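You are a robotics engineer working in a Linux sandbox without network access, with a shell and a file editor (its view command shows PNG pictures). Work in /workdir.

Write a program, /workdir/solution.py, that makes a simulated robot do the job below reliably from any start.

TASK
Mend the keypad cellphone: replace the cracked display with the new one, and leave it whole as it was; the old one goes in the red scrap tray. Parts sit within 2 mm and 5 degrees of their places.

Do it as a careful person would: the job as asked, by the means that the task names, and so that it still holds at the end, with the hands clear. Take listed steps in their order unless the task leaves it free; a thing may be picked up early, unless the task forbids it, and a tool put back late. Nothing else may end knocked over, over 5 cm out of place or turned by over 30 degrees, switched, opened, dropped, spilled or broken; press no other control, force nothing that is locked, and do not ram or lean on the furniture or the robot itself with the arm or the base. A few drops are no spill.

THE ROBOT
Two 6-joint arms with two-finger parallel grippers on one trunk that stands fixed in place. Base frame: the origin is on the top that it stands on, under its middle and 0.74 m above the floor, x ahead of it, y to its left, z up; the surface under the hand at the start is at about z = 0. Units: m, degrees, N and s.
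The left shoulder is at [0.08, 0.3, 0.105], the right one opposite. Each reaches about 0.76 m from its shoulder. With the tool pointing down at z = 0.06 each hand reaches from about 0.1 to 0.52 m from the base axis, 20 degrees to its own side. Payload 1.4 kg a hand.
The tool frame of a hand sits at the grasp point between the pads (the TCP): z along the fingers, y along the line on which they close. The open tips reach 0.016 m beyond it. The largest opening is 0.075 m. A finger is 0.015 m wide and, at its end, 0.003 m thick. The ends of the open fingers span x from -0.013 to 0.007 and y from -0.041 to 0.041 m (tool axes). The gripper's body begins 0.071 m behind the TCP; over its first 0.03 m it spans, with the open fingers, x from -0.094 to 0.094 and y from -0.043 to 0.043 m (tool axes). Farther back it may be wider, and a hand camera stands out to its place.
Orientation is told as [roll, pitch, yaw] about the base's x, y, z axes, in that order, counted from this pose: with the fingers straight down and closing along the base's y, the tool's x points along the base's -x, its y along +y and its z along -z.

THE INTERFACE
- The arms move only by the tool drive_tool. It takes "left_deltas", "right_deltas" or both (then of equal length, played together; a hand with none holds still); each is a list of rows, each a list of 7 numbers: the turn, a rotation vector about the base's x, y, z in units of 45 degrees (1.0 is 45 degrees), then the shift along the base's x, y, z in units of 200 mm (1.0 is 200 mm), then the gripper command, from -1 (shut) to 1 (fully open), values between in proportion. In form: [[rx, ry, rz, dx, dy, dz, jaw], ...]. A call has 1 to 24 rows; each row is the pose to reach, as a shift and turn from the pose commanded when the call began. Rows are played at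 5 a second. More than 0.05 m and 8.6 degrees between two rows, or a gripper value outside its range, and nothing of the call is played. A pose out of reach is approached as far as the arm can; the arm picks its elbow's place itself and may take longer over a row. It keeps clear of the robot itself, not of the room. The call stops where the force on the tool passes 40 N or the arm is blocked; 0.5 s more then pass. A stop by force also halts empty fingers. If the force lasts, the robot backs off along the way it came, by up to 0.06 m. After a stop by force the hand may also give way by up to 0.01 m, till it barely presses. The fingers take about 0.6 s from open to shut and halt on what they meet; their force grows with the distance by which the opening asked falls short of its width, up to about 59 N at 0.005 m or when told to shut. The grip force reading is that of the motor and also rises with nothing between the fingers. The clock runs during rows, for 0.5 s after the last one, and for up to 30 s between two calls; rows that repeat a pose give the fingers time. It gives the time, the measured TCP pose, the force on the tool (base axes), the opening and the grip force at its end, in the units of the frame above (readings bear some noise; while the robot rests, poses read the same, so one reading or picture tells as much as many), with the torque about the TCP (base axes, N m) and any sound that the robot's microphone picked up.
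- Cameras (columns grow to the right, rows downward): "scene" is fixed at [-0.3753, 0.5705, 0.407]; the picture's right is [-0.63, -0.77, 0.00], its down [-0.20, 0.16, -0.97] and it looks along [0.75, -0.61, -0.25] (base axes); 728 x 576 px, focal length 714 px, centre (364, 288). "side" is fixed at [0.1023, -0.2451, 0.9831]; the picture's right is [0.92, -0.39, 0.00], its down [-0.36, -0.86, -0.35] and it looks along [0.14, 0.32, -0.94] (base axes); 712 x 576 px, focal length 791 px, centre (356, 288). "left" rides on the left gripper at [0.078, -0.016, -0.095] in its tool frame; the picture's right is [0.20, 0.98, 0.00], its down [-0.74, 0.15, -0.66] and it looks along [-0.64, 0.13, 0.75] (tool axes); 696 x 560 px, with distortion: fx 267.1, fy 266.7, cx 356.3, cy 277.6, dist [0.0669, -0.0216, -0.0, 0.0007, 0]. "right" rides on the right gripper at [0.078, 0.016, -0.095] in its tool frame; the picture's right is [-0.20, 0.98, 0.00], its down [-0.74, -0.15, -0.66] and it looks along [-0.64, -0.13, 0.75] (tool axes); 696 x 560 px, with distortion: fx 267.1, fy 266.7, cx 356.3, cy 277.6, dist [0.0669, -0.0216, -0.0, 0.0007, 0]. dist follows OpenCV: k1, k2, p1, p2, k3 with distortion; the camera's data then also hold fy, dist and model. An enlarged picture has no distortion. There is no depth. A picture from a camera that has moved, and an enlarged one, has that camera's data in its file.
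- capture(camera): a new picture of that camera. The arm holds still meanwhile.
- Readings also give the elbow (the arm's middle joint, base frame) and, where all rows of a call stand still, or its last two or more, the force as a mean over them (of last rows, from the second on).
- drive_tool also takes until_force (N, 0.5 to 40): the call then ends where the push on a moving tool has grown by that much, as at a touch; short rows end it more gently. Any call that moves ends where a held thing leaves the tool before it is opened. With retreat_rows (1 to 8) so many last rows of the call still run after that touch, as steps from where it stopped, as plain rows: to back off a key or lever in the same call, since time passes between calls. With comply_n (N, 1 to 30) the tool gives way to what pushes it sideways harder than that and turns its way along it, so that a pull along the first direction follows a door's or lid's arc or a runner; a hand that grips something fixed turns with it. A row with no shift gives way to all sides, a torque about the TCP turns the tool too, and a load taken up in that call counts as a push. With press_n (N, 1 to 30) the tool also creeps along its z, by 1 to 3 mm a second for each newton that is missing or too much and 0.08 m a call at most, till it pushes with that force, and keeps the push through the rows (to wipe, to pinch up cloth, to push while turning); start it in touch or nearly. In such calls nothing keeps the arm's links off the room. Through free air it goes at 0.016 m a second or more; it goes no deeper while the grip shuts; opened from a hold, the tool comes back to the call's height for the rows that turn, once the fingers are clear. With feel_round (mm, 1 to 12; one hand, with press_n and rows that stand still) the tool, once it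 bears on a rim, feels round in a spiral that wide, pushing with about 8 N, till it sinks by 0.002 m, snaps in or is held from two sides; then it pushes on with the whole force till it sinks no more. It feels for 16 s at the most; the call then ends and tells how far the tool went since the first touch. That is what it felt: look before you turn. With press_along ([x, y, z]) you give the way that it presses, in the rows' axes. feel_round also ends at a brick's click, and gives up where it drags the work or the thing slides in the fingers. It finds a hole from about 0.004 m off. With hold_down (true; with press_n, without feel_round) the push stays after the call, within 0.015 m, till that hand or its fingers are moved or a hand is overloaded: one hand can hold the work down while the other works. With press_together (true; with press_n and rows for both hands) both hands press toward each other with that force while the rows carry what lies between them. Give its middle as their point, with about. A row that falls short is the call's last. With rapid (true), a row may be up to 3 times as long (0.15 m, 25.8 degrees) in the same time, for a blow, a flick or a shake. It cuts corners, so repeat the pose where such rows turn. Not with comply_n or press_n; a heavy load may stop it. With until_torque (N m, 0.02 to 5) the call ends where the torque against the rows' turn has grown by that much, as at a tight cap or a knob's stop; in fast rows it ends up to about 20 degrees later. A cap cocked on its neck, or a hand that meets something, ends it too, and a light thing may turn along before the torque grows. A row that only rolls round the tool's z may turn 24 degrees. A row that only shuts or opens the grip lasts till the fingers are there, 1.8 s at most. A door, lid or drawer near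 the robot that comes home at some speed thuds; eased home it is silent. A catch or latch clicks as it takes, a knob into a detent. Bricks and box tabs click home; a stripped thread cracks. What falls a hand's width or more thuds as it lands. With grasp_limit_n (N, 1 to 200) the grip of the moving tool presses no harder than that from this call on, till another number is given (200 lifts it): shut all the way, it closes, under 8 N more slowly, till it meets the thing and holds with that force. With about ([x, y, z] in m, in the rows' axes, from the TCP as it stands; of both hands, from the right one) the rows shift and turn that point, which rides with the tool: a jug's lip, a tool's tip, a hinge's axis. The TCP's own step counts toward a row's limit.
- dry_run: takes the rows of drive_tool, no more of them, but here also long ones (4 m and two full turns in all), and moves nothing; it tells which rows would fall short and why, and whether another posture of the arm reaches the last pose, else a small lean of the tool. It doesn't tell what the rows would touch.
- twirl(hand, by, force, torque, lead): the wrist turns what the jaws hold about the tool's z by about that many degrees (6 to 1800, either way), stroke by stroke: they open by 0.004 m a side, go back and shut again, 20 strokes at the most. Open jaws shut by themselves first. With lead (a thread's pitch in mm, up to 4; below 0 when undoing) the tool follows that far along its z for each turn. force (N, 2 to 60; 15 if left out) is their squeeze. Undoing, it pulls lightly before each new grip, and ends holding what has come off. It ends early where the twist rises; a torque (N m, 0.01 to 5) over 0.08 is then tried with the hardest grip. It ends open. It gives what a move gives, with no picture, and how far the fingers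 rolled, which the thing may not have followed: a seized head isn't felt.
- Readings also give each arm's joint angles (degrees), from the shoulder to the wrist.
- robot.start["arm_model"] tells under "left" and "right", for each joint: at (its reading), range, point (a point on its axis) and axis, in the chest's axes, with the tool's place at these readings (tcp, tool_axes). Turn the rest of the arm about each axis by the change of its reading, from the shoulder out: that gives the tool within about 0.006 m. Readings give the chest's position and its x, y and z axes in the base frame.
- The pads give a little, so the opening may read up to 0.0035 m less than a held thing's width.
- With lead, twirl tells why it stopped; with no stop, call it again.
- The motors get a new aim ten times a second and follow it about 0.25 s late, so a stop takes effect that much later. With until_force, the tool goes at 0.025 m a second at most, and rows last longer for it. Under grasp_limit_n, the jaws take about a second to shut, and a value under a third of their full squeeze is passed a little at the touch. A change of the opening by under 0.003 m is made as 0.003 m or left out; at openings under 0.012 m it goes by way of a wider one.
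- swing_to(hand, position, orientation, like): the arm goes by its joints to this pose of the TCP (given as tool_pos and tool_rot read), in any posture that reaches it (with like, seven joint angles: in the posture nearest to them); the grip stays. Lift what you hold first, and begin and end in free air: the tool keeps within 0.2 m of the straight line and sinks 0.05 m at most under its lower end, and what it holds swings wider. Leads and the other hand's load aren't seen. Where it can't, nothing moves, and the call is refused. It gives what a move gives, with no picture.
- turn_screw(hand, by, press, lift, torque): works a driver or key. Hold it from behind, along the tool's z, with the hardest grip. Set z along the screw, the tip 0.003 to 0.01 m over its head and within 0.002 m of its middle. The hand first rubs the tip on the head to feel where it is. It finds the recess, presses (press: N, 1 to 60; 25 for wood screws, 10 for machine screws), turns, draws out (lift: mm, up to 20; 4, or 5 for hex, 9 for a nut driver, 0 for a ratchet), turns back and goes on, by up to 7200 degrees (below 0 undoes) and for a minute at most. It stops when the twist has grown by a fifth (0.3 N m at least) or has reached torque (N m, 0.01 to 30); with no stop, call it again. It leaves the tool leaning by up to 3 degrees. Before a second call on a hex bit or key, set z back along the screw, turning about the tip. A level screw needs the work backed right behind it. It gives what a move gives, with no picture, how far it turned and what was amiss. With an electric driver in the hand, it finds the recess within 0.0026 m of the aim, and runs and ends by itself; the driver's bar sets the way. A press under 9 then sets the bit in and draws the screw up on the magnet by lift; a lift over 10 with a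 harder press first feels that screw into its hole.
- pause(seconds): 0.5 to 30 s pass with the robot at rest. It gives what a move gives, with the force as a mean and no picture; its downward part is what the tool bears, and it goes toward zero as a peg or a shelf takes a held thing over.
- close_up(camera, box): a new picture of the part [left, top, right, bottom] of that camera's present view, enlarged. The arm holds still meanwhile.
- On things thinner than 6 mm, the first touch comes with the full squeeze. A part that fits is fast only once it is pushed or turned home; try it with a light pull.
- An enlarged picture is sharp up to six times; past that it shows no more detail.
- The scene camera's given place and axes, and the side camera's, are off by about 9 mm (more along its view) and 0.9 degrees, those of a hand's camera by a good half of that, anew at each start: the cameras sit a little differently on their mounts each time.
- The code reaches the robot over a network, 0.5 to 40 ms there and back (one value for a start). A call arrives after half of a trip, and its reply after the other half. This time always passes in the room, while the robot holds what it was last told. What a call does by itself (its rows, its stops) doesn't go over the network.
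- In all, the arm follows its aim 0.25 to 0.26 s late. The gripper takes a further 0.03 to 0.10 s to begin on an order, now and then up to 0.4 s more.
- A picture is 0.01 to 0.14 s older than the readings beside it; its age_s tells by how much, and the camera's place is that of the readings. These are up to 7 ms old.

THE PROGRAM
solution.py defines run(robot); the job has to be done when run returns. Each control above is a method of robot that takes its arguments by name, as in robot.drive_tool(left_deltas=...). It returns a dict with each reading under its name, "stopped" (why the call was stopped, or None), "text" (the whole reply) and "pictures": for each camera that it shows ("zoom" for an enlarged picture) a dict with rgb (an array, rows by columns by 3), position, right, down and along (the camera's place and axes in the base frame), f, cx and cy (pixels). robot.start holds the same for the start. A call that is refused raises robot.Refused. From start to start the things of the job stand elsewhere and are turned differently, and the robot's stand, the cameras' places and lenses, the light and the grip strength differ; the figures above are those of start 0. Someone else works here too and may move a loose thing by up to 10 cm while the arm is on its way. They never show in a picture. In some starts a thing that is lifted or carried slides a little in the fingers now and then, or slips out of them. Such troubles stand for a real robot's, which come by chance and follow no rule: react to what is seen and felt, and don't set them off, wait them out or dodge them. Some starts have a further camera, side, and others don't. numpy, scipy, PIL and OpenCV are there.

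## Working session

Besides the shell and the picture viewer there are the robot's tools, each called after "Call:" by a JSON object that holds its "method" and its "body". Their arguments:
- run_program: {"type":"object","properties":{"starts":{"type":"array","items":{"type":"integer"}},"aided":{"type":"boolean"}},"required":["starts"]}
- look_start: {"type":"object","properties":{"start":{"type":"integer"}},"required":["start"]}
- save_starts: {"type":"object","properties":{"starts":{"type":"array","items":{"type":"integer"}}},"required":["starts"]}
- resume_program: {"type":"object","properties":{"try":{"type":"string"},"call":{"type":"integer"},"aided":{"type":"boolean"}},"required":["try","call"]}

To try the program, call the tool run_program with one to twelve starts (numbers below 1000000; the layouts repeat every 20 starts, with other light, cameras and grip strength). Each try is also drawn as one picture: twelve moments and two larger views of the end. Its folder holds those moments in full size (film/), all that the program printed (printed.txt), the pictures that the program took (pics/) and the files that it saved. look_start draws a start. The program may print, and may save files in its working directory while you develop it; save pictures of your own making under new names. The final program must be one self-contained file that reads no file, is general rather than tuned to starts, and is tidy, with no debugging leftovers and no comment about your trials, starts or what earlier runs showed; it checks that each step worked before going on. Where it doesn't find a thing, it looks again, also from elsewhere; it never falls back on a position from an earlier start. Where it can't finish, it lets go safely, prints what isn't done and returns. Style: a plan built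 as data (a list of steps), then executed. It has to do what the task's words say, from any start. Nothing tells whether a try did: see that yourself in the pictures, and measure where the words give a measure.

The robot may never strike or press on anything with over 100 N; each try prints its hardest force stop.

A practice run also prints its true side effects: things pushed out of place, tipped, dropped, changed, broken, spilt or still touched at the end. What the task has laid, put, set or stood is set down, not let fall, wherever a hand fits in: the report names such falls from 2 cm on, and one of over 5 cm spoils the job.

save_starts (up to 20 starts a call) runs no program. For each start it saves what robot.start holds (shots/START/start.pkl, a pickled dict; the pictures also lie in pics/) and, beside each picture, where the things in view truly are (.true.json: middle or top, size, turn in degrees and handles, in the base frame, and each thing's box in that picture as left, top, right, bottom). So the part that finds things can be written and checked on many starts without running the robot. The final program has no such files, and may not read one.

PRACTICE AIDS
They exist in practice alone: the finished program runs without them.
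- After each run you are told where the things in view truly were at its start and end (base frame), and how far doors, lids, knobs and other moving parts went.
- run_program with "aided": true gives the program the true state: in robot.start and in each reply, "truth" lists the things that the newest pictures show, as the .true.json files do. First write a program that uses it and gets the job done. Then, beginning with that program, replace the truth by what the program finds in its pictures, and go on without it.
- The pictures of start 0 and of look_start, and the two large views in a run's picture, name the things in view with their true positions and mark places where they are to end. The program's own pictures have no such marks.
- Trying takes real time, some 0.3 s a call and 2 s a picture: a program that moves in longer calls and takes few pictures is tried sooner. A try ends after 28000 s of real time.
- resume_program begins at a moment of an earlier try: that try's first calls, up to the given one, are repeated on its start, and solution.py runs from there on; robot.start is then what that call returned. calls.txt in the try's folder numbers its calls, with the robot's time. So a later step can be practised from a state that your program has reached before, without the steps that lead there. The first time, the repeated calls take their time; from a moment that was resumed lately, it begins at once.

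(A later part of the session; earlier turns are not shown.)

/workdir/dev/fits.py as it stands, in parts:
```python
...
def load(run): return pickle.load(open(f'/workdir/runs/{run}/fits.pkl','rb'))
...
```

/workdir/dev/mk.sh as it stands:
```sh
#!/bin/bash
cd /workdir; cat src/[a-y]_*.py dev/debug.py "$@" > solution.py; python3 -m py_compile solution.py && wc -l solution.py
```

View /workdir/v/a.png

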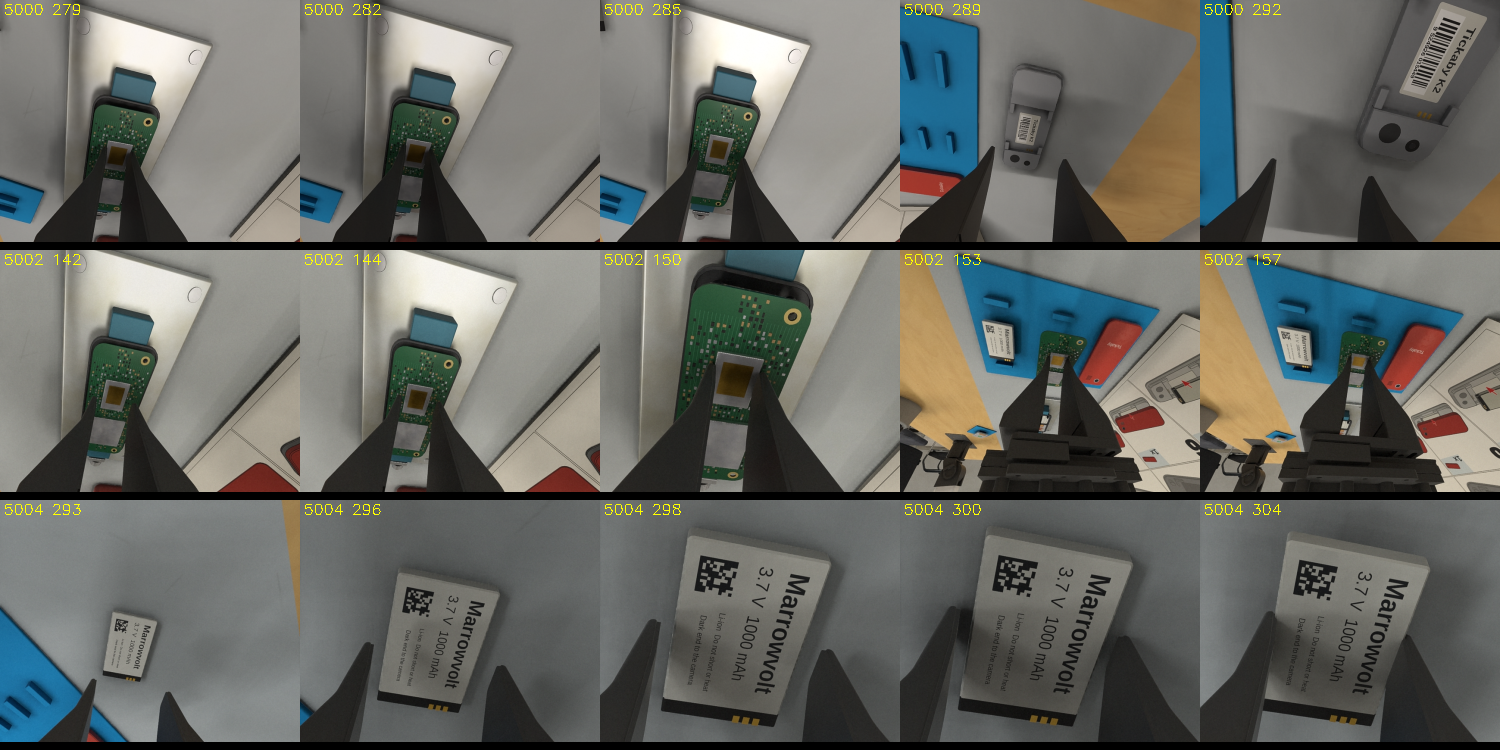

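```bash
cd /workdir && d=runs/034_start5002; for k in $(ls $d/pics/*.json | awk -F/ '{n=substr($NF,1,3)+0; if(n>=157&&n<=186)print}'); do echo $k $(python3 -c "import json;print(json.load(open('$k'))['position'])"); done; ls $d/film; python3 - <<'E'
import cv2,numpy as np,glob
d='/workdir/runs/034_start5002/pics/'
ims=[cv2.resize(cv2.imread(d+n),(560,450)) for n in ('165_left.png','168_left.png','172_left.png')]
cv2.imwrite('/workdir/v/a.png',np.hstack(ims))
E
awk '$1>=112 && $1<=130' runs/031_start102/log.txt | cut -c1-210
```

```text
runs/034_start5002/pics/157_zoom.json [0.3554, 0.3403, 0.1547]
runs/034_start5002/pics/165_left.json [0.2153, 0.4623, 0.2247]
runs/034_start5002/pics/166_zoom.json [0.2154, 0.4622, 0.2248]
runs/034_start5002/pics/168_left.json [0.2712, 0.3797, 0.2244]
runs/034_start5002/pics/169_zoom.json [0.2713, 0.3797, 0.2245]
runs/034_start5002/pics/172_left.json [0.1351, 0.5118, 0.2265]
runs/034_start5002/pics/173_zoom.json [0.1351, 0.5118, 0.2265]
runs/034_start5002/pics/175_zoom.json [0.1354, 0.4602, 0.1776]
runs/034_start5002/pics/178_zoom.json [0.1391, 0.47, 0.1299]
runs/034_start5002/pics/180_zoom.json [0.139, 0.467, 0.1185]
runs/034_start5002/pics/186_zoom.json [0.137, 0.466, 0.1248]
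00_0s.png
01_29s.png
02_56s.png
03_89s.png
04_116s.png
05_149s.png
06_190s.png
07_242s.png
08_304s.png
09_427s.png
10_532s.png
11_653s.png
 112   search q112 phone 0.88/634 moved [-0.47 0.36 0.70 -0.03 0.04 0.13] at [367.61 27.12 0.70 -0.03 0.04 -94.08] 0.7s
 113    l 10x[2.18 -1.67 -9.70 -0.64 -0.20 0.03]  T [370.20 45.30 49.88 -0.16 -3.46 -93.59] F [0.0, -0.1, 0.9] gap 24.8  
 114   track q114 phone 0.86/623 moved [-0.10 -0.10 -0.11 -0.19 -0.15 -0.03] at [367.54 27.18 -0.11 -0.19 -0.15 -94.11] 0.1s
 115    l 20x[0.00 0.00 -11.87 0.00 0.00 0.00] {'until_force': 5} T [369.80 45.30 44.84 0.13 -3.31 -93.59] F [-3.6, 3.4, -0.8] gap 24.8 stopped in row 13 (left hand): the force on the tool changed by as much as
 116    l 20x[0.00 0.00 -11.87 0.00 0.00 0.00] {'until_force': 5} T [369.60 46.00 44.34 0.24 -3.41 -93.60] F [-0.6, 1.0, 0.8] gap 24.8 stopped in row 2 (left hand): the force on the tool changed by as much as w
 117    l 3x[0.00 0.00 -1.20 0.00 0.00 0.00] {'grasp_limit_n': 20} T [369.30 45.10 45.04 -0.08 -3.53 -93.51] F [-4.0, 3.7, 0.4] gap 17.0  
 118    l 7x[-1.16 0.95 16.00 0.00 0.00 0.00]  SEAT [0.75 0.34 5.06 0.30 -0.20 -0.00] F [1.3, -0.3, -1.3] gap 0.0 stopped in row 5 (left hand): the held thing left the tool; the commanded pose is now the measur
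 118 !! Lost('the board slipped from the fingers')
 118 truth new display [167.0, -149.0, 14.0] -127.0 0; long green board [355.0, 10.0, 29.0] -90.0 0; grey chassis [316.0, 402.0, 6.0] -90.0 0; red back cover [427.0, 235.0, 10.0] -90.0 0; red scrap tray [415.0,
 118 == recover  t=185.3
 119    l 5x[0.00 0.00 29.96 -0.00 -0.00 -0.00]  T [370.10 43.80 77.54 0.12 -3.63 -93.62] F [-0.7, 0.0, -2.5] gap 0.0  
 119 -- find_again board t=186.8
 119 -- find board   t=186.8
 120    l 9x[-108.09 76.84 49.30 -2.19 -5.87 -8.17]  T [260.30 120.20 126.44 6.52 -4.76 -102.00] F [0.7, -1.1, 1.2] gap 0.0  
 121   search q121 board 0.99/352 moved [70.99 123.95 24.30 1.28 1.07 8.38] at [366.78 24.99 24.30 1.28 1.07 -93.63] 0.6s
 121   search q121 board 0.98/352 moved [70.62 123.54 10.79 1.10 1.15 8.46] at [366.45 25.43 24.79 1.10 1.15 -93.54] 0.6s
 121   search q121 board 0.98/352 moved [70.61 123.52 -3.19 1.09 1.16 8.46] at [366.43 25.45 24.81 1.09 1.16 -93.54] 0.6s
 122   search q122 board 0.99/352 moved [0.24 0.19 -0.35 -0.27 -0.10 -0.13] at [366.96 24.75 23.95 1.01 0.97 -93.76] 0.4s
 122 truth new display [167.0, -149.0, 14.0] -127.0 0; long green board [355.0, 10.0, 29.0] -90.0 0; grey chassis [316.0, 402.0, 6.0] -90.0 0; red back cover [427.0, 235.0, 10.0] -90.0 0; red scrap tray [415.0,
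 122 == put_aside board  t=189.2
 122 -- pick_up board left t=189.2
 122 -- grasp left board board t=189.2
 123    l 9x[107.52 -77.65 -46.44 3.06 4.64 7.99]  T [371.00 44.70 85.04 2.21 -2.81 -94.44] F [0.7, 0.3, 0.9] gap 25.0  
 124   search q124 board 0.93/321 moved [-4.15 1.86 2.36 -1.03 -0.62 0.16] at [369.04 28.73 26.42 -0.02 0.34 -93.61] 0.5s
 125    l 5x[-0.82 2.01 -5.04 -1.25 1.45 1.01]  T [367.90 47.10 80.04 0.11 -3.74 -93.33] F [-1.6, 0.3, 0.6] gap 25.0  
 126    l 5x[2.28 -0.49 -20.36 0.05 0.17 -0.28]  T [369.50 46.10 59.54 -0.19 -3.65 -93.22] F [0.3, -1.4, 1.5] gap 25.0  
 127   search q127 board 1.00/265 moved [1.26 -0.92 0.59 0.23 -0.22 -0.05] at [368.05 27.53 26.99 0.21 0.12 -93.66] 0.4s
 128    l 10x[-0.22 -0.34 -9.23 -0.21 -0.28 -0.37]  T [369.50 46.90 49.24 0.02 -3.73 -93.33] F [3.2, -4.4, 1.7] gap 25.0  
 129   track q129 board 1.00/252 moved [-0.09 -0.08 0.32 0.12 -0.04 -0.06] at [367.97 27.63 27.32 0.33 0.08 -93.73] 0.0s
 130    l 20x[0.00 0.00 -10.73 0.00 0.00 0.00] {'until_force': 5} T [369.00 46.10 44.34 0.12 -3.73 -93.43] F [-4.6, 3.0, -1.0] gap 25.0 stopped in row 13 (left hand): the force on the tool changed by as much as
```

View /workdir/v/a.png

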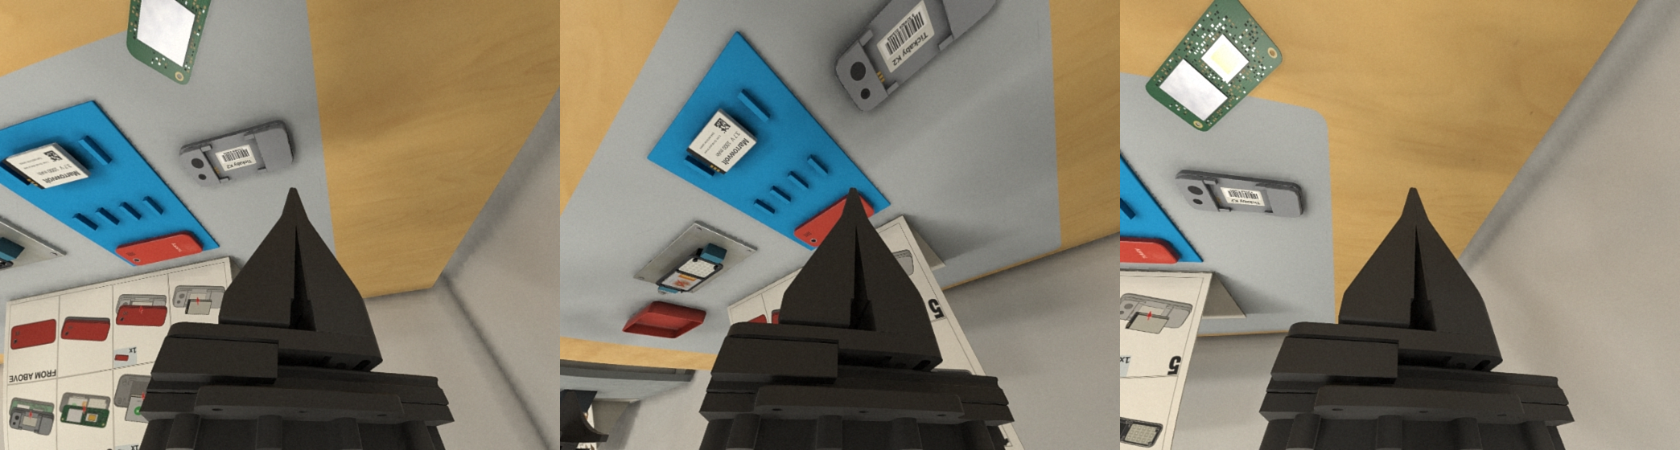

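```bash
cd /workdir && cp solution.py dev/final_v6.py && dev/mk.sh && python3 - <<'E'
import cv2,numpy as np
d='/workdir/runs/034_start5002/pics/'
ims=[cv2.imread(d+n) for n in ('153_zoom.png','157_zoom.png')]; print([i.shape for i in ims])
cv2.imwrite('/workdir/v/a.png',np.hstack([cv2.resize(i[100:340,260:460],None,fx=3,fy=3,interpolation=cv2.INTER_CUBIC) for i in ims]))
E
```

```text
1345 solution.py
[(562, 696, 3), (562, 696, 3)]
```

Call:
{"method": "run_program", "body": {"starts": [5002], "aided": true}}

```text
start 5002: the program ran to its end; ended at 612 s after 395 calls; force stops 0; side effects: none; picture: runs/035_start5002/film.png
truly, at the start (base frame, m): new display middle [0.167, -0.149, 0.014], turned -127.0 degrees; grey chassis middle [0.355, 0.01, 0.031], turned -90.0 degrees; red back cover middle [0.355, 0.01, 0.035], turned -90.0 degrees; scrap top [0.415, -0.22, 0.004], turned -90.0 degrees; red scrap tray middle [0.415, -0.22, 0.013], turned -90.0 degrees; ribbed parts rest middle [0.35, 0.235, 0.006], turned -90.0 degrees; leaflet middle [0.579, 0.1, 0.133], turned -91.0 degrees; spare part rest middle [0.167, -0.149, 0.006], turned -127.0 degrees
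truly, at the end (base frame, m): new display middle [0.355, -0.008, 0.025], turned -90.0 degrees; grey chassis middle [0.355, 0.01, 0.031], turned -90.0 degrees; red back cover middle [0.355, 0.01, 0.035], turned -90.0 degrees; cracked display middle [0.416, -0.219, 0.006], turned 90.0 degrees; scrap top [0.415, -0.22, 0.004], turned -90.0 degrees; ribbed parts rest middle [0.35, 0.235, 0.006], turned -90.0 degrees; red scrap tray middle [0.415, -0.22, 0.013], turned -90.0 degrees; spare part rest middle [0.167, -0.149, 0.006], turned -127.0 degrees; leaflet middle [0.579, 0.1, 0.133], turned -91.0 degrees
The new display is in, the phone is whole again, and the cracked display lies in the scrap tray.
calls 395 t 612.0 cpu 60
```

View /workdir/v/a.png

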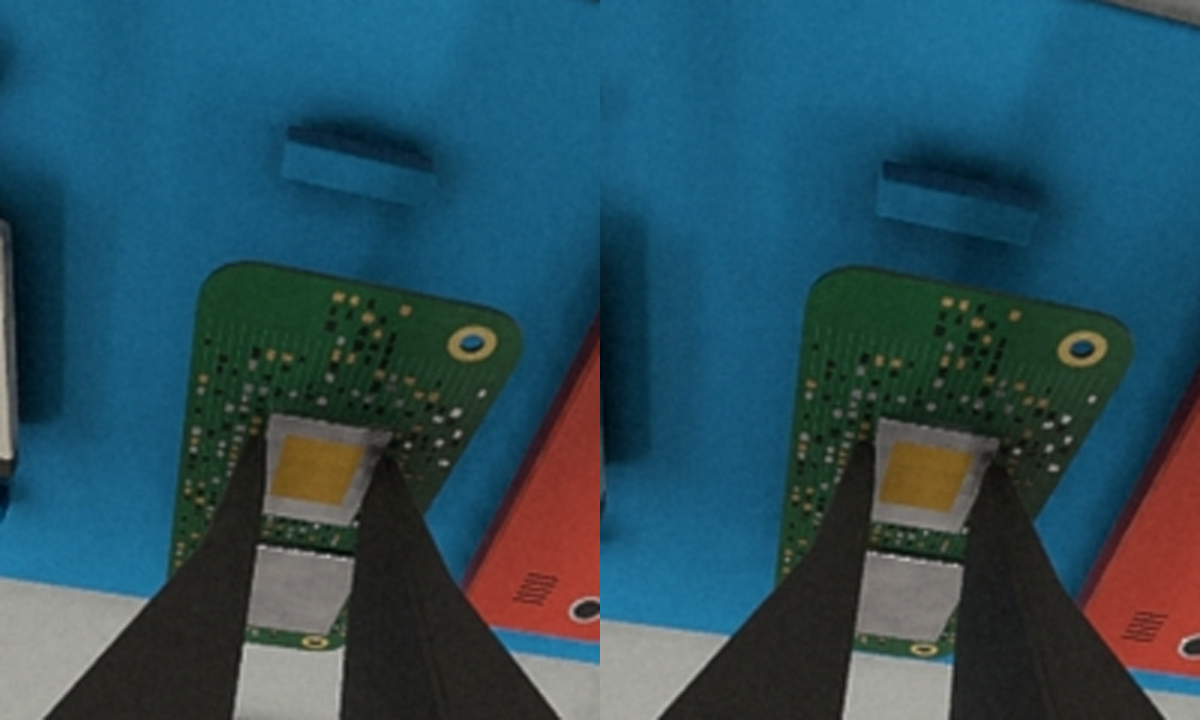

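```bash
cd /workdir && cat src/[a-y]_*.py | cmp - dev/final_v6.py && cp dev/final_v6.py solution.py && wc -l solution.py && python3 -m py_compile solution.py && echo ok
```

```text
1243 solution.py
ok
```

```bash
cd /workdir && cat src/f_job.py
```

```text
# ----------------------------------------------------------------------------------------- skills

# How far a thing may be from where it is expected: shifts along and turns about its axes.
ROUGH, CLOSE = (10, 10, 10, 4, 4, 8), (3, 3, 3, 1.5, 1.5, 2)
SEEN = 0.5  # the share of its edges by which a thing is known where it is expected
BEARINGS = {"left": (5, -25, -55, -75, 35, 60), "right": (5, 30, 55, 75, -20)}


class Repair:
    """The arms, what is known of the bench, and the skills that the plan is made of."""

    def __init__(self, robot):
        self.troubles = Trouble, robot.Refused
        self.arms = self.left, self.right = Arm(robot, "left"), Arm(robot, "right")
        inside, self.new = phone_parts()
        self.parts = {part.name: part for part in (*inside, self.new)}
        self.phone = Thing("phone", vice(), (188, 88, 40), sure=0.6)
        self.assemble(inside)
        self.ribs = Thing("ribbed rest", ribbed_rest(), (150, 220, RIB_TOP), turn=90)
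        self.tray = Thing("scrap tray", scrap_tray(), (130, 100, 25), turn=90)
        self.stand = Thing("spare part's rest", spare_rest(), (80, 70, 16), turn=90, sure=0.8)
        self.fixtures = [self.phone, self.ribs, self.tray, self.stand]

    def assemble(self, parts):
        """Keep which parts are in the phone, and what it looks like with them."""
        self.inside = parts
        self.phone.shape = sum((part.shape.placed(part.seat) for part in parts), vice())

    def use(self, arm):
        """Clear the bench for one arm."""
        for other in self.arms:
            if other is not arm:
                other.park()
        return arm

    def holder(self, part):
        return next((arm for arm in self.arms if arm.part is part), None)

    # Looking

    @staticmethod
    def view(arm, thing, margin):
        """A close view of a thing; it also tells anew how the hand holds its part."""
        points = apply(thing.frame, cuboid(thing.size, margin))
        if not arm.part:
            return arm.look(points)
        held = arm.tool @ arm.hold
        view = arm.look(np.r_[points, apply(held, cuboid(arm.part.size, 6))])
        fit = view.search(arm.part.shape, held, 12, CLOSE, turn=30, count=2)
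        if fit.share < SEEN:
            raise Lost(arm.part, "is not seen in the hand")
        arm.hold = inv(arm.tool) @ fit.frame
        return view.behind(arm.part.shape.placed(fit.frame))

    def note(self, arm, thing, fit):
        """Keep where a thing was seen; a fixture also shows the arm where the bench is."""
        thing.note(arm.level(fit.frame) if thing in self.fixtures and fit.share > thing.sure else fit.frame)

    def sight(self, arm, thing, span=0, turn=None):
        """Note where a thing is that lies within a span of where it was; a fixture is not expected to have turned."""
        view = self.view(arm, thing, span + 5)
        if span:
            turn = turn or (15 if thing in self.fixtures else thing.turn)
            fit = view.search(thing.shape, thing.frame, span, ROUGH, turn)
        else:
            fit = view.track(thing.shape, thing.frame, CLOSE)
        if fit.share < SEEN or fit.count < 20:
            raise Lost(thing)
        self.note(arm, thing, fit)

    def spot(self, arm, thing):
        """The best fit of a thing in a whole picture, checked in an enlarged one."""
        whole, bench = arm.look(), on_bench(arm.tool @ DOWN)
        heights = (0,) if thing in self.fixtures else (0, 14, 28)
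        fit = max((whole.search(thing.shape, bench @ pose(z=z), 200, ROUGH, thing.turn) for z in heights),
                  key=lambda fit: fit.merit)
        if fit.share > 0.25:
            enlarged = arm.look(apply(fit.frame, cuboid(thing.size, 20)))
            fit = enlarged.search(thing.shape, fit.frame, 15, ROUGH, thing.turn)
        return fit if -35 < fit.frame[2, 3] < 60 and fit.frame[2, 2] > 0.87 and fit.count > 40 else Fit(None, 0, 0)

    def find(self, thing, arms, first=()):
        """Look for a thing from one viewpoint after another, until it shows itself clearly."""
        sightings = []
        for arm, bearing in (*first, *((arm, bearing) for arm in arms for bearing in BEARINGS[arm.side])):
            self.use(arm).overlook(bearing)
            sightings.append((arm, self.spot(arm, thing)))
            if sightings[-1][1].share > thing.sure:
                break
        arm, fit = max(sightings, key=lambda sighting: sighting[1].share)
        if fit.share < thing.sure - 0.08:
            raise Trouble(f"the {thing.name} is not found")
        self.note(arm, thing, fit)

    def find_again(self, thing):
        """Look for a thing around where it was, and then over the whole bench."""
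        near = min(self.arms, key=lambda arm: norm(arm.tool[:2, 3] - thing.frame[:2, 3]))
        bearings = near.polar(thing.frame)[0] + np.array([0, -25, 25])
        self.find(thing, self.arms, [(near, bearing) for bearing in bearings if near.outward * bearing > -80])

    def calibrate(self):
        for arm in self.arms:
            arm.calibrate()

    def inspect(self, arm, thing, span):
        """Look at a thing from as near above it as the hand can get."""
        bearing, radius = arm.polar(thing.frame)
        self.use(arm).overlook(bearing, min(radius, 410))
        self.sight(arm, thing, span, thing.turn)

    def survey(self):
        """Find the fixtures, and bring the arms' readings into line at one that both can see."""
        left, right = self.arms
        self.find(self.tray, [right])
        self.find(self.stand, [right])
        self.inspect(right, self.stand, span=40)
        as_right_reads = self.stand.frame[:3, 3]
        self.find(self.ribs, [left])
        self.find(self.phone, [left])
        cover = self.inside[-1]  # it tells the phone's ends apart better than the vice does
        cover.frame = self.phone.frame @ cover.seat
        self.inspect(left, cover, span=30)
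        self.phone.frame = cover.frame @ inv(cover.seat)
        self.inspect(left, self.stand, span=80)
        shift = (self.stand.frame[:3, 3] - as_right_reads) * (1, 1, 0)
        right.shift, self.tray.frame = right.shift + shift, pose(*shift) @ self.tray.frame
        self.new.frame = self.stand.frame @ pose(z=PEDESTAL_TOP)
        with contextlib.suppress(Lost):  # if it is gone, it is looked for when it is needed
            self.sight(left, self.new, span=20)

    # Places

    def others(self, part):
        """What else stands on the bench."""
        return [thing for thing in (*self.fixtures, *self.parts.values()) if thing not in (part, *self.inside)]

    def clear(self, part, spot, gap):
        """Whether there is room for a part and the fingers beside it, short of the leaflet and off the mast."""
        room = (part.size[0], part.size[1] + 30, 0)
        corners = apply(spot, cuboid(room))
        return (corners[:, 0].max() < self.phone.frame[0, 3] + 50 and corners[:, 0].min() > 100
                and norm(spot[:2, 3]) > 170
                and all(clearance(spot, room, thing.frame, thing.size) > gap for thing in self.others(part)))

    def leeway(self, part, grip):
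        """A grade for how far the open fingers would stay from the things that a part lies beside."""
        fingers = (14, part.span(grip) + 16, 0)
        beside = [thing for thing in self.others(part) if clearance(part.frame, (0, 0, 0), thing.frame, thing.size) > 0]
        return min(8, *(clearance(part.frame @ grip, fingers, thing.frame, thing.size) for thing in beside)) // 4

    @staticmethod
    def handy(arm, tool):
        return arm.polar(tool)[1] > 170 and arm.reaches(pose(z=25) @ tool, margin=8)

    def suits(self, part, arm, grip, headroom=6):
        """Whether a hand can work with a grip; the left must reach the seat, its camera over the keypad end."""
        misses = [offset(grip @ pose(z=TIPS), part.grip(turn) @ pose(z=TIPS))
                  for turn in ((0,) if arm is self.left else (0, 180))]
        return (any((abs(miss) < (6, 4, 4, 6, 16, 6)).all() for miss in misses)
                and (arm is self.right or arm.reaches(pose(z=headroom) @ self.phone.frame @ part.seat @ grip)))

    def good_grips(self, part, arm):
        grips = [grip for grip in part.grips() if self.suits(part, arm, grip, headroom=20)]
        if not grips:
            raise Trouble("the phone is out of reach")
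        return grips

    def free_spot(self, giver, taker):
        """A clear place on the bench where one hand can lay its part and the other can take it.

        The middle of the bench is best kept for passing parts from hand to hand.
        """
        part, yaw, grips = giver.part, heading(self.phone.frame), self.good_grips(giver.part, taker)[:2]
        middle = np.mean([giver.chain.foot, taker.chain.foot], 0) + (200, 0)
        spots = [(norm(middle - (x, y)) + abs(turn) / 3, x, y, turn) for x in range(120, 400, 10)
                 for y in range(-560, 570, 10) for turn in (0, 45, -45, 90, -90, 135, -135, 180)]
        for gap, (_, x, y, turn) in itertools.product((18, 8), sorted(spots)):
            spot = pose(x, y, yaw=yaw + turn)
            if (self.clear(part, spot, gap) and self.handy(giver, spot @ inv(giver.hold))
                    and any(self.handy(taker, spot @ grip) for grip in grips)):
                return spot
        raise Trouble(f"there is no free place for the {part.name}")

    # Taking

    def close_in(self, arm, thing, tool, height):
        """Bring the hand to a height above a pose in a thing's frame, looking on the way."""
        self.use(arm).travel(thing.frame @ tool)
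        self.sight(arm, thing, span=60)
        if not arm.reaches(thing.frame @ tool):
            raise Trouble(f"the {thing.name} is out of the {arm.side} hand's reach")
        arm.travel(thing.frame @ tool)
        arm.move(thing.frame @ pose(z=height) @ tool)
        self.sight(arm, thing, span=10)

    def grasp(self, arm, part, grip, thing, place):
        """Shut the fingers on a part that lies at a place in a thing's frame."""
        self.use(arm).rise()
        opening = arm.opening = part.span(grip) + part.room[0]

        def miss():
            return offset(inv(thing.frame @ place) @ arm.tool @ pose(z=TIPS), grip @ pose(z=TIPS))

        self.close_in(arm, thing, place @ grip, 16)
        height, bumps = 6, 0
        for _ in range(24):
            borne = arm.approach(thing.frame @ place @ pose(z=height) @ grip)
            bumps += borne
            if bumps > 4:
                break
            self.sight(arm, thing)
            x, y, z, *turn = miss()
            if abs(x) > 1.5 or abs(y) > part.room[0] / 4 or norm(turn) > 1.3:
                height = 6 if borne else height
                continue
            if part.shallow:
                low = arm.touch(z + 6)
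            else:
                height, low = 0, -0.9 < z < (part.size[2] - part.tips[1] if borne else 0.9)
            if not low:
                continue
            arm.jaws(0, sink=1.2 * part.shallow, grasp_limit_n=part.squeeze)
            good = abs(arm.gap + 1 - part.span(grip)) < 1.5 and miss()[2] > part.tips[0] - part.tips[1] + 0.9
            empty = arm.gap < part.width - 6
            if good or empty:
                part.frame = thing.frame @ place
                self.assemble([other for other in self.inside if other is not part])
            if good:
                arm.part, arm.hold = part, inv(arm.tool) @ part.frame
                return
            arm.jaws(opening)
            if empty:
                raise Lost(part, "was not between the fingers")
        raise Blocked(f"the {part.name} cannot be gripped well")

    def lift(self, arm):
        arm.lift(16)
        arm.part.frame = arm.tool @ arm.hold
        self.view(arm, arm.part, 6)

    def take_out(self, part):
        self.grasp(self.left, part, self.good_grips(part, self.left)[0], self.phone, part.seat)
        self.lift(self.left)

    def pick_up(self, part, wanted):
        """Take a part from where it lies: where the fingers have room, and with the wanted hand if that can be."""
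        nearest = sorted(self.arms, key=lambda arm: arm.polar(part.frame)[1])
        for hold in sorted(range(len(part.holds)), key=lambda hold: -self.leeway(part, part.grip(hold=hold))):
            ways = [(wanted, grip) for grip in part.grips(hold) if self.suits(part, wanted, grip, headroom=20)]
            ways += [(arm, grip) for grip in part.grips(hold) for arm in nearest]
            ways = [(arm, grip) for arm, grip in ways if arm.reaches(pose(z=16) @ part.frame @ grip, margin=5)]
            if ways:
                arm, grip = ways[0]
                with contextlib.suppress(Blocked):
                    self.grasp(arm, part, grip, part, np.eye(4))
                    return self.lift(arm)
        raise Trouble(f"the {part.name} cannot be taken from where it lies")

    def obtain(self, part, wanted):
        """Get a part into a hand, from wherever it is."""
        for _ in range(8):
            holder = self.holder(part)
            if holder is wanted and self.suits(part, holder, inv(holder.hold)):
                return
            if holder:
                self.lay(holder, wanted)
            elif part in self.inside:
                self.take_out(part)
            else:
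                self.pick_up(part, wanted)
        raise Trouble(f"the {part.name} cannot be brought to the {wanted.side} hand")

    # Leaving

    @staticmethod
    def release(arm, room):
        part, arm.part = arm.part, None
        part.frame = arm.tool @ arm.hold
        arm.jaws(part.span(inv(arm.hold)) + room)
        arm.lift(18)

    def set_down(self, arm):
        part = arm.part
        if not arm.touch(70):
            raise Trouble(f"the {part.name} meets nothing to stand on")
        arm.glide([2 * UP] * 2)  # the fingers would drag what they press on
        self.release(arm, 12)
        self.sight(arm, part, span=10)

    def lay(self, arm, taker):
        """Lay the held part on the bench, within a hand's reach."""
        tool = self.free_spot(arm, taker) @ inv(arm.hold)
        self.use(arm).travel(tool)
        arm.move(pose(z=15) @ tool)
        self.set_down(arm)

    def lay_on(self, arm, support, place):
        """Lay the held part at a place in the frame of a support."""
        self.close_in(arm, support, place @ inv(arm.hold), 30)
        arm.move(support.frame @ pose(z=8) @ place @ inv(arm.hold))
        support.shape.solids += arm.part.shape.placed(place).solids  # from now on it hides some of the support
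        self.set_down(arm)

    def put_aside(self, part, rank=None):
        """Lay a part on the row of ribs with this rank from the farthest, or else on the bench."""
        arm = self.left
        self.obtain(part, arm)
        if rank is not None:
            row = sorted(RIB_ROWS, key=lambda y: -arm.polar(self.ribs.frame @ pose(y=y))[1])[rank]
            for yaw in (0, 180):
                place = pose(0, row, RIB_TOP - part.hollow, yaw=yaw)
                if self.handy(arm, self.ribs.frame @ place @ inv(arm.hold)):
                    return self.lay_on(arm, self.ribs, place)
        self.lay(arm, arm)

    def in_tray(self, part):
        if part in self.inside or self.holder(part):
            return False
        x, y, z = apply(inv(self.tray.frame), part.frame[:3, 3])
        return abs(x) < 50 and abs(y) < 38 and z < 15

    def discard(self, part):
        if self.in_tray(part):
            return
        places = [pose(x, y, TRAY_FLOOR, yaw=yaw) for x, y in ((0, 0), *slab(50, 20)) for yaw in (0, 180)]

        def within_reach(arm, grip):
            return [place for place in places if self.handy(arm, self.tray.frame @ place @ grip)]

        arm = self.left if within_reach(self.left, part.grip()) else self.right
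        self.obtain(part, arm)
        self.lay_on(arm, self.tray, (within_reach(arm, inv(arm.hold)) or places)[0])
        if not self.in_tray(part):
            raise Trouble(f"the {part.name} is not in the tray")

    # Fitting

    def misfit(self, part):
        """How far the ends of the held part are to the side of its seat, and how far it is above it."""
        self.sight(self.left, self.phone)
        x, y, z, _, _, yaw = offset(inv(self.phone.frame @ part.seat) @ self.left.tool @ self.left.hold)
        return np.hypot(x, abs(y) + np.radians(abs(yaw)) * part.size[0] / 3), z

    def guide_in(self, part):
        """Line the held part up over its seat and lower it, again and again until its guides take it."""
        arm, phone = self.left, self.phone
        self.close_in(arm, phone, part.seat @ inv(arm.hold), part.guides + 10)
        for attempt in range(30):
            if not self.suits(part, arm, inv(arm.hold)):
                raise Trouble(f"the {part.name} has shifted in the fingers")
            slack = 0.03 * attempt
            arm.approach(phone.frame @ pose(z=max(part.guides, arm.overhang()) + 1.5) @ part.seat @ inv(arm.hold))
            aside, height = self.misfit(part)
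            if aside < 0.6 + slack:
                arm.touch(height + 6)
                aside, height = self.misfit(part)
                on_fingers = height < arm.overhang() + 0.8 + slack and aside < 0.6 + slack  # it can go no lower
                if on_fingers or height < (0.55 + slack) * part.guides:
                    return
        raise Trouble(f"the {part.name} does not go into its seat")

    def seated(self, part):
        """Whether a part that has been let go lies in its seat; if it has catches, they must have clicked."""
        view = self.view(self.left, self.phone, 5)
        fit = view.track(part.shape, self.phone.frame @ part.seat, CLOSE)
        if fit.share < SEEN:
            raise Lost(part)
        part.frame = fit.frame
        if part.clicks:
            return self.left.sounds.rfind("snap") > self.left.sounds.rfind("pop")
        base = view.behind(part.shape.placed(fit.frame)).track(self.phone.shape, self.phone.frame, CLOSE)
        corners = cuboid(part.size)[::2]
        off = apply(inv(base.frame @ part.seat) @ fit.frame, corners) - corners
        return base.share > SEEN and norm(off[:, :2], axis=1).max() < 1.8 and off[:, 2].max() < 0.7 * part.guides

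    def put_in(self, part):
        arm = self.left
        self.obtain(part, arm)
        arm.sounds = ""
        self.guide_in(part)
        if part.clicks:
            arm.drive(np.zeros((15, 6)), press_n=25, press_along=[0, 0, -1])
        self.release(arm, part.room[1])
        if not self.seated(part):
            raise Trouble(f"the {part.name} is not in its seat")
        self.assemble([*self.inside, part])

    # Ending

    def withdraw(self):
        for arm in self.arms:
            arm.park()

    def recover(self, trouble):
        """Get the hands off the bench, and look for what went missing."""
        for arm in self.arms:
            arm.rise()
        if isinstance(trouble, Lost):
            holder = self.holder(trouble.thing)
            if holder:
                self.lay(holder, holder)
            else:
                self.find_again(trouble.thing)

    def carry_out(self, skill, *details):
        """Do a step, starting it afresh when something goes wrong; give the last trouble if it stays undone."""
        trouble = None
        for _ in range(7):
            try:
                if trouble:
                    self.recover(trouble)
                getattr(self, skill)(*(self.parts.get(detail, detail) for detail in details))
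                return None
            except self.troubles as caught:
                trouble = caught
        return trouble

    def give_up(self):
        """Put down what is held, on a free place or else where it is, and get the hands clear."""
        for arm in self.arms:
            for put_down in (functools.partial(self.lay, taker=arm), self.set_down):
                with contextlib.suppress(*self.troubles):
                    if arm.part:
                        put_down(arm)
        with contextlib.suppress(*self.troubles):
            self.withdraw()


PLAN = [
    ("calibrate",),
    ("survey",),
    ("put_aside", "back cover", 0),
    ("put_aside", "battery", 2),
    ("put_aside", "chassis"),
    ("put_aside", "board", 1),
    ("discard", "cracked display"),
    ("put_in", "new display"),
    ("put_in", "board"),
    ("put_in", "chassis"),
    ("put_in", "battery"),
    ("put_in", "back cover"),
    ("withdraw",),
]


def run(robot):
    repair = Repair(robot)
    for done, step in enumerate(PLAN):
        trouble = repair.carry_out(*step)
        if trouble:
            repair.give_up()
            print(f"Stopped: {trouble}. Not done:", ", ".join(" ".join(rest[:2]) for rest in PLAN[done:]))
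            return
    print("The new display is in, the phone is whole again, and the cracked display lies in the scrap tray.")
```

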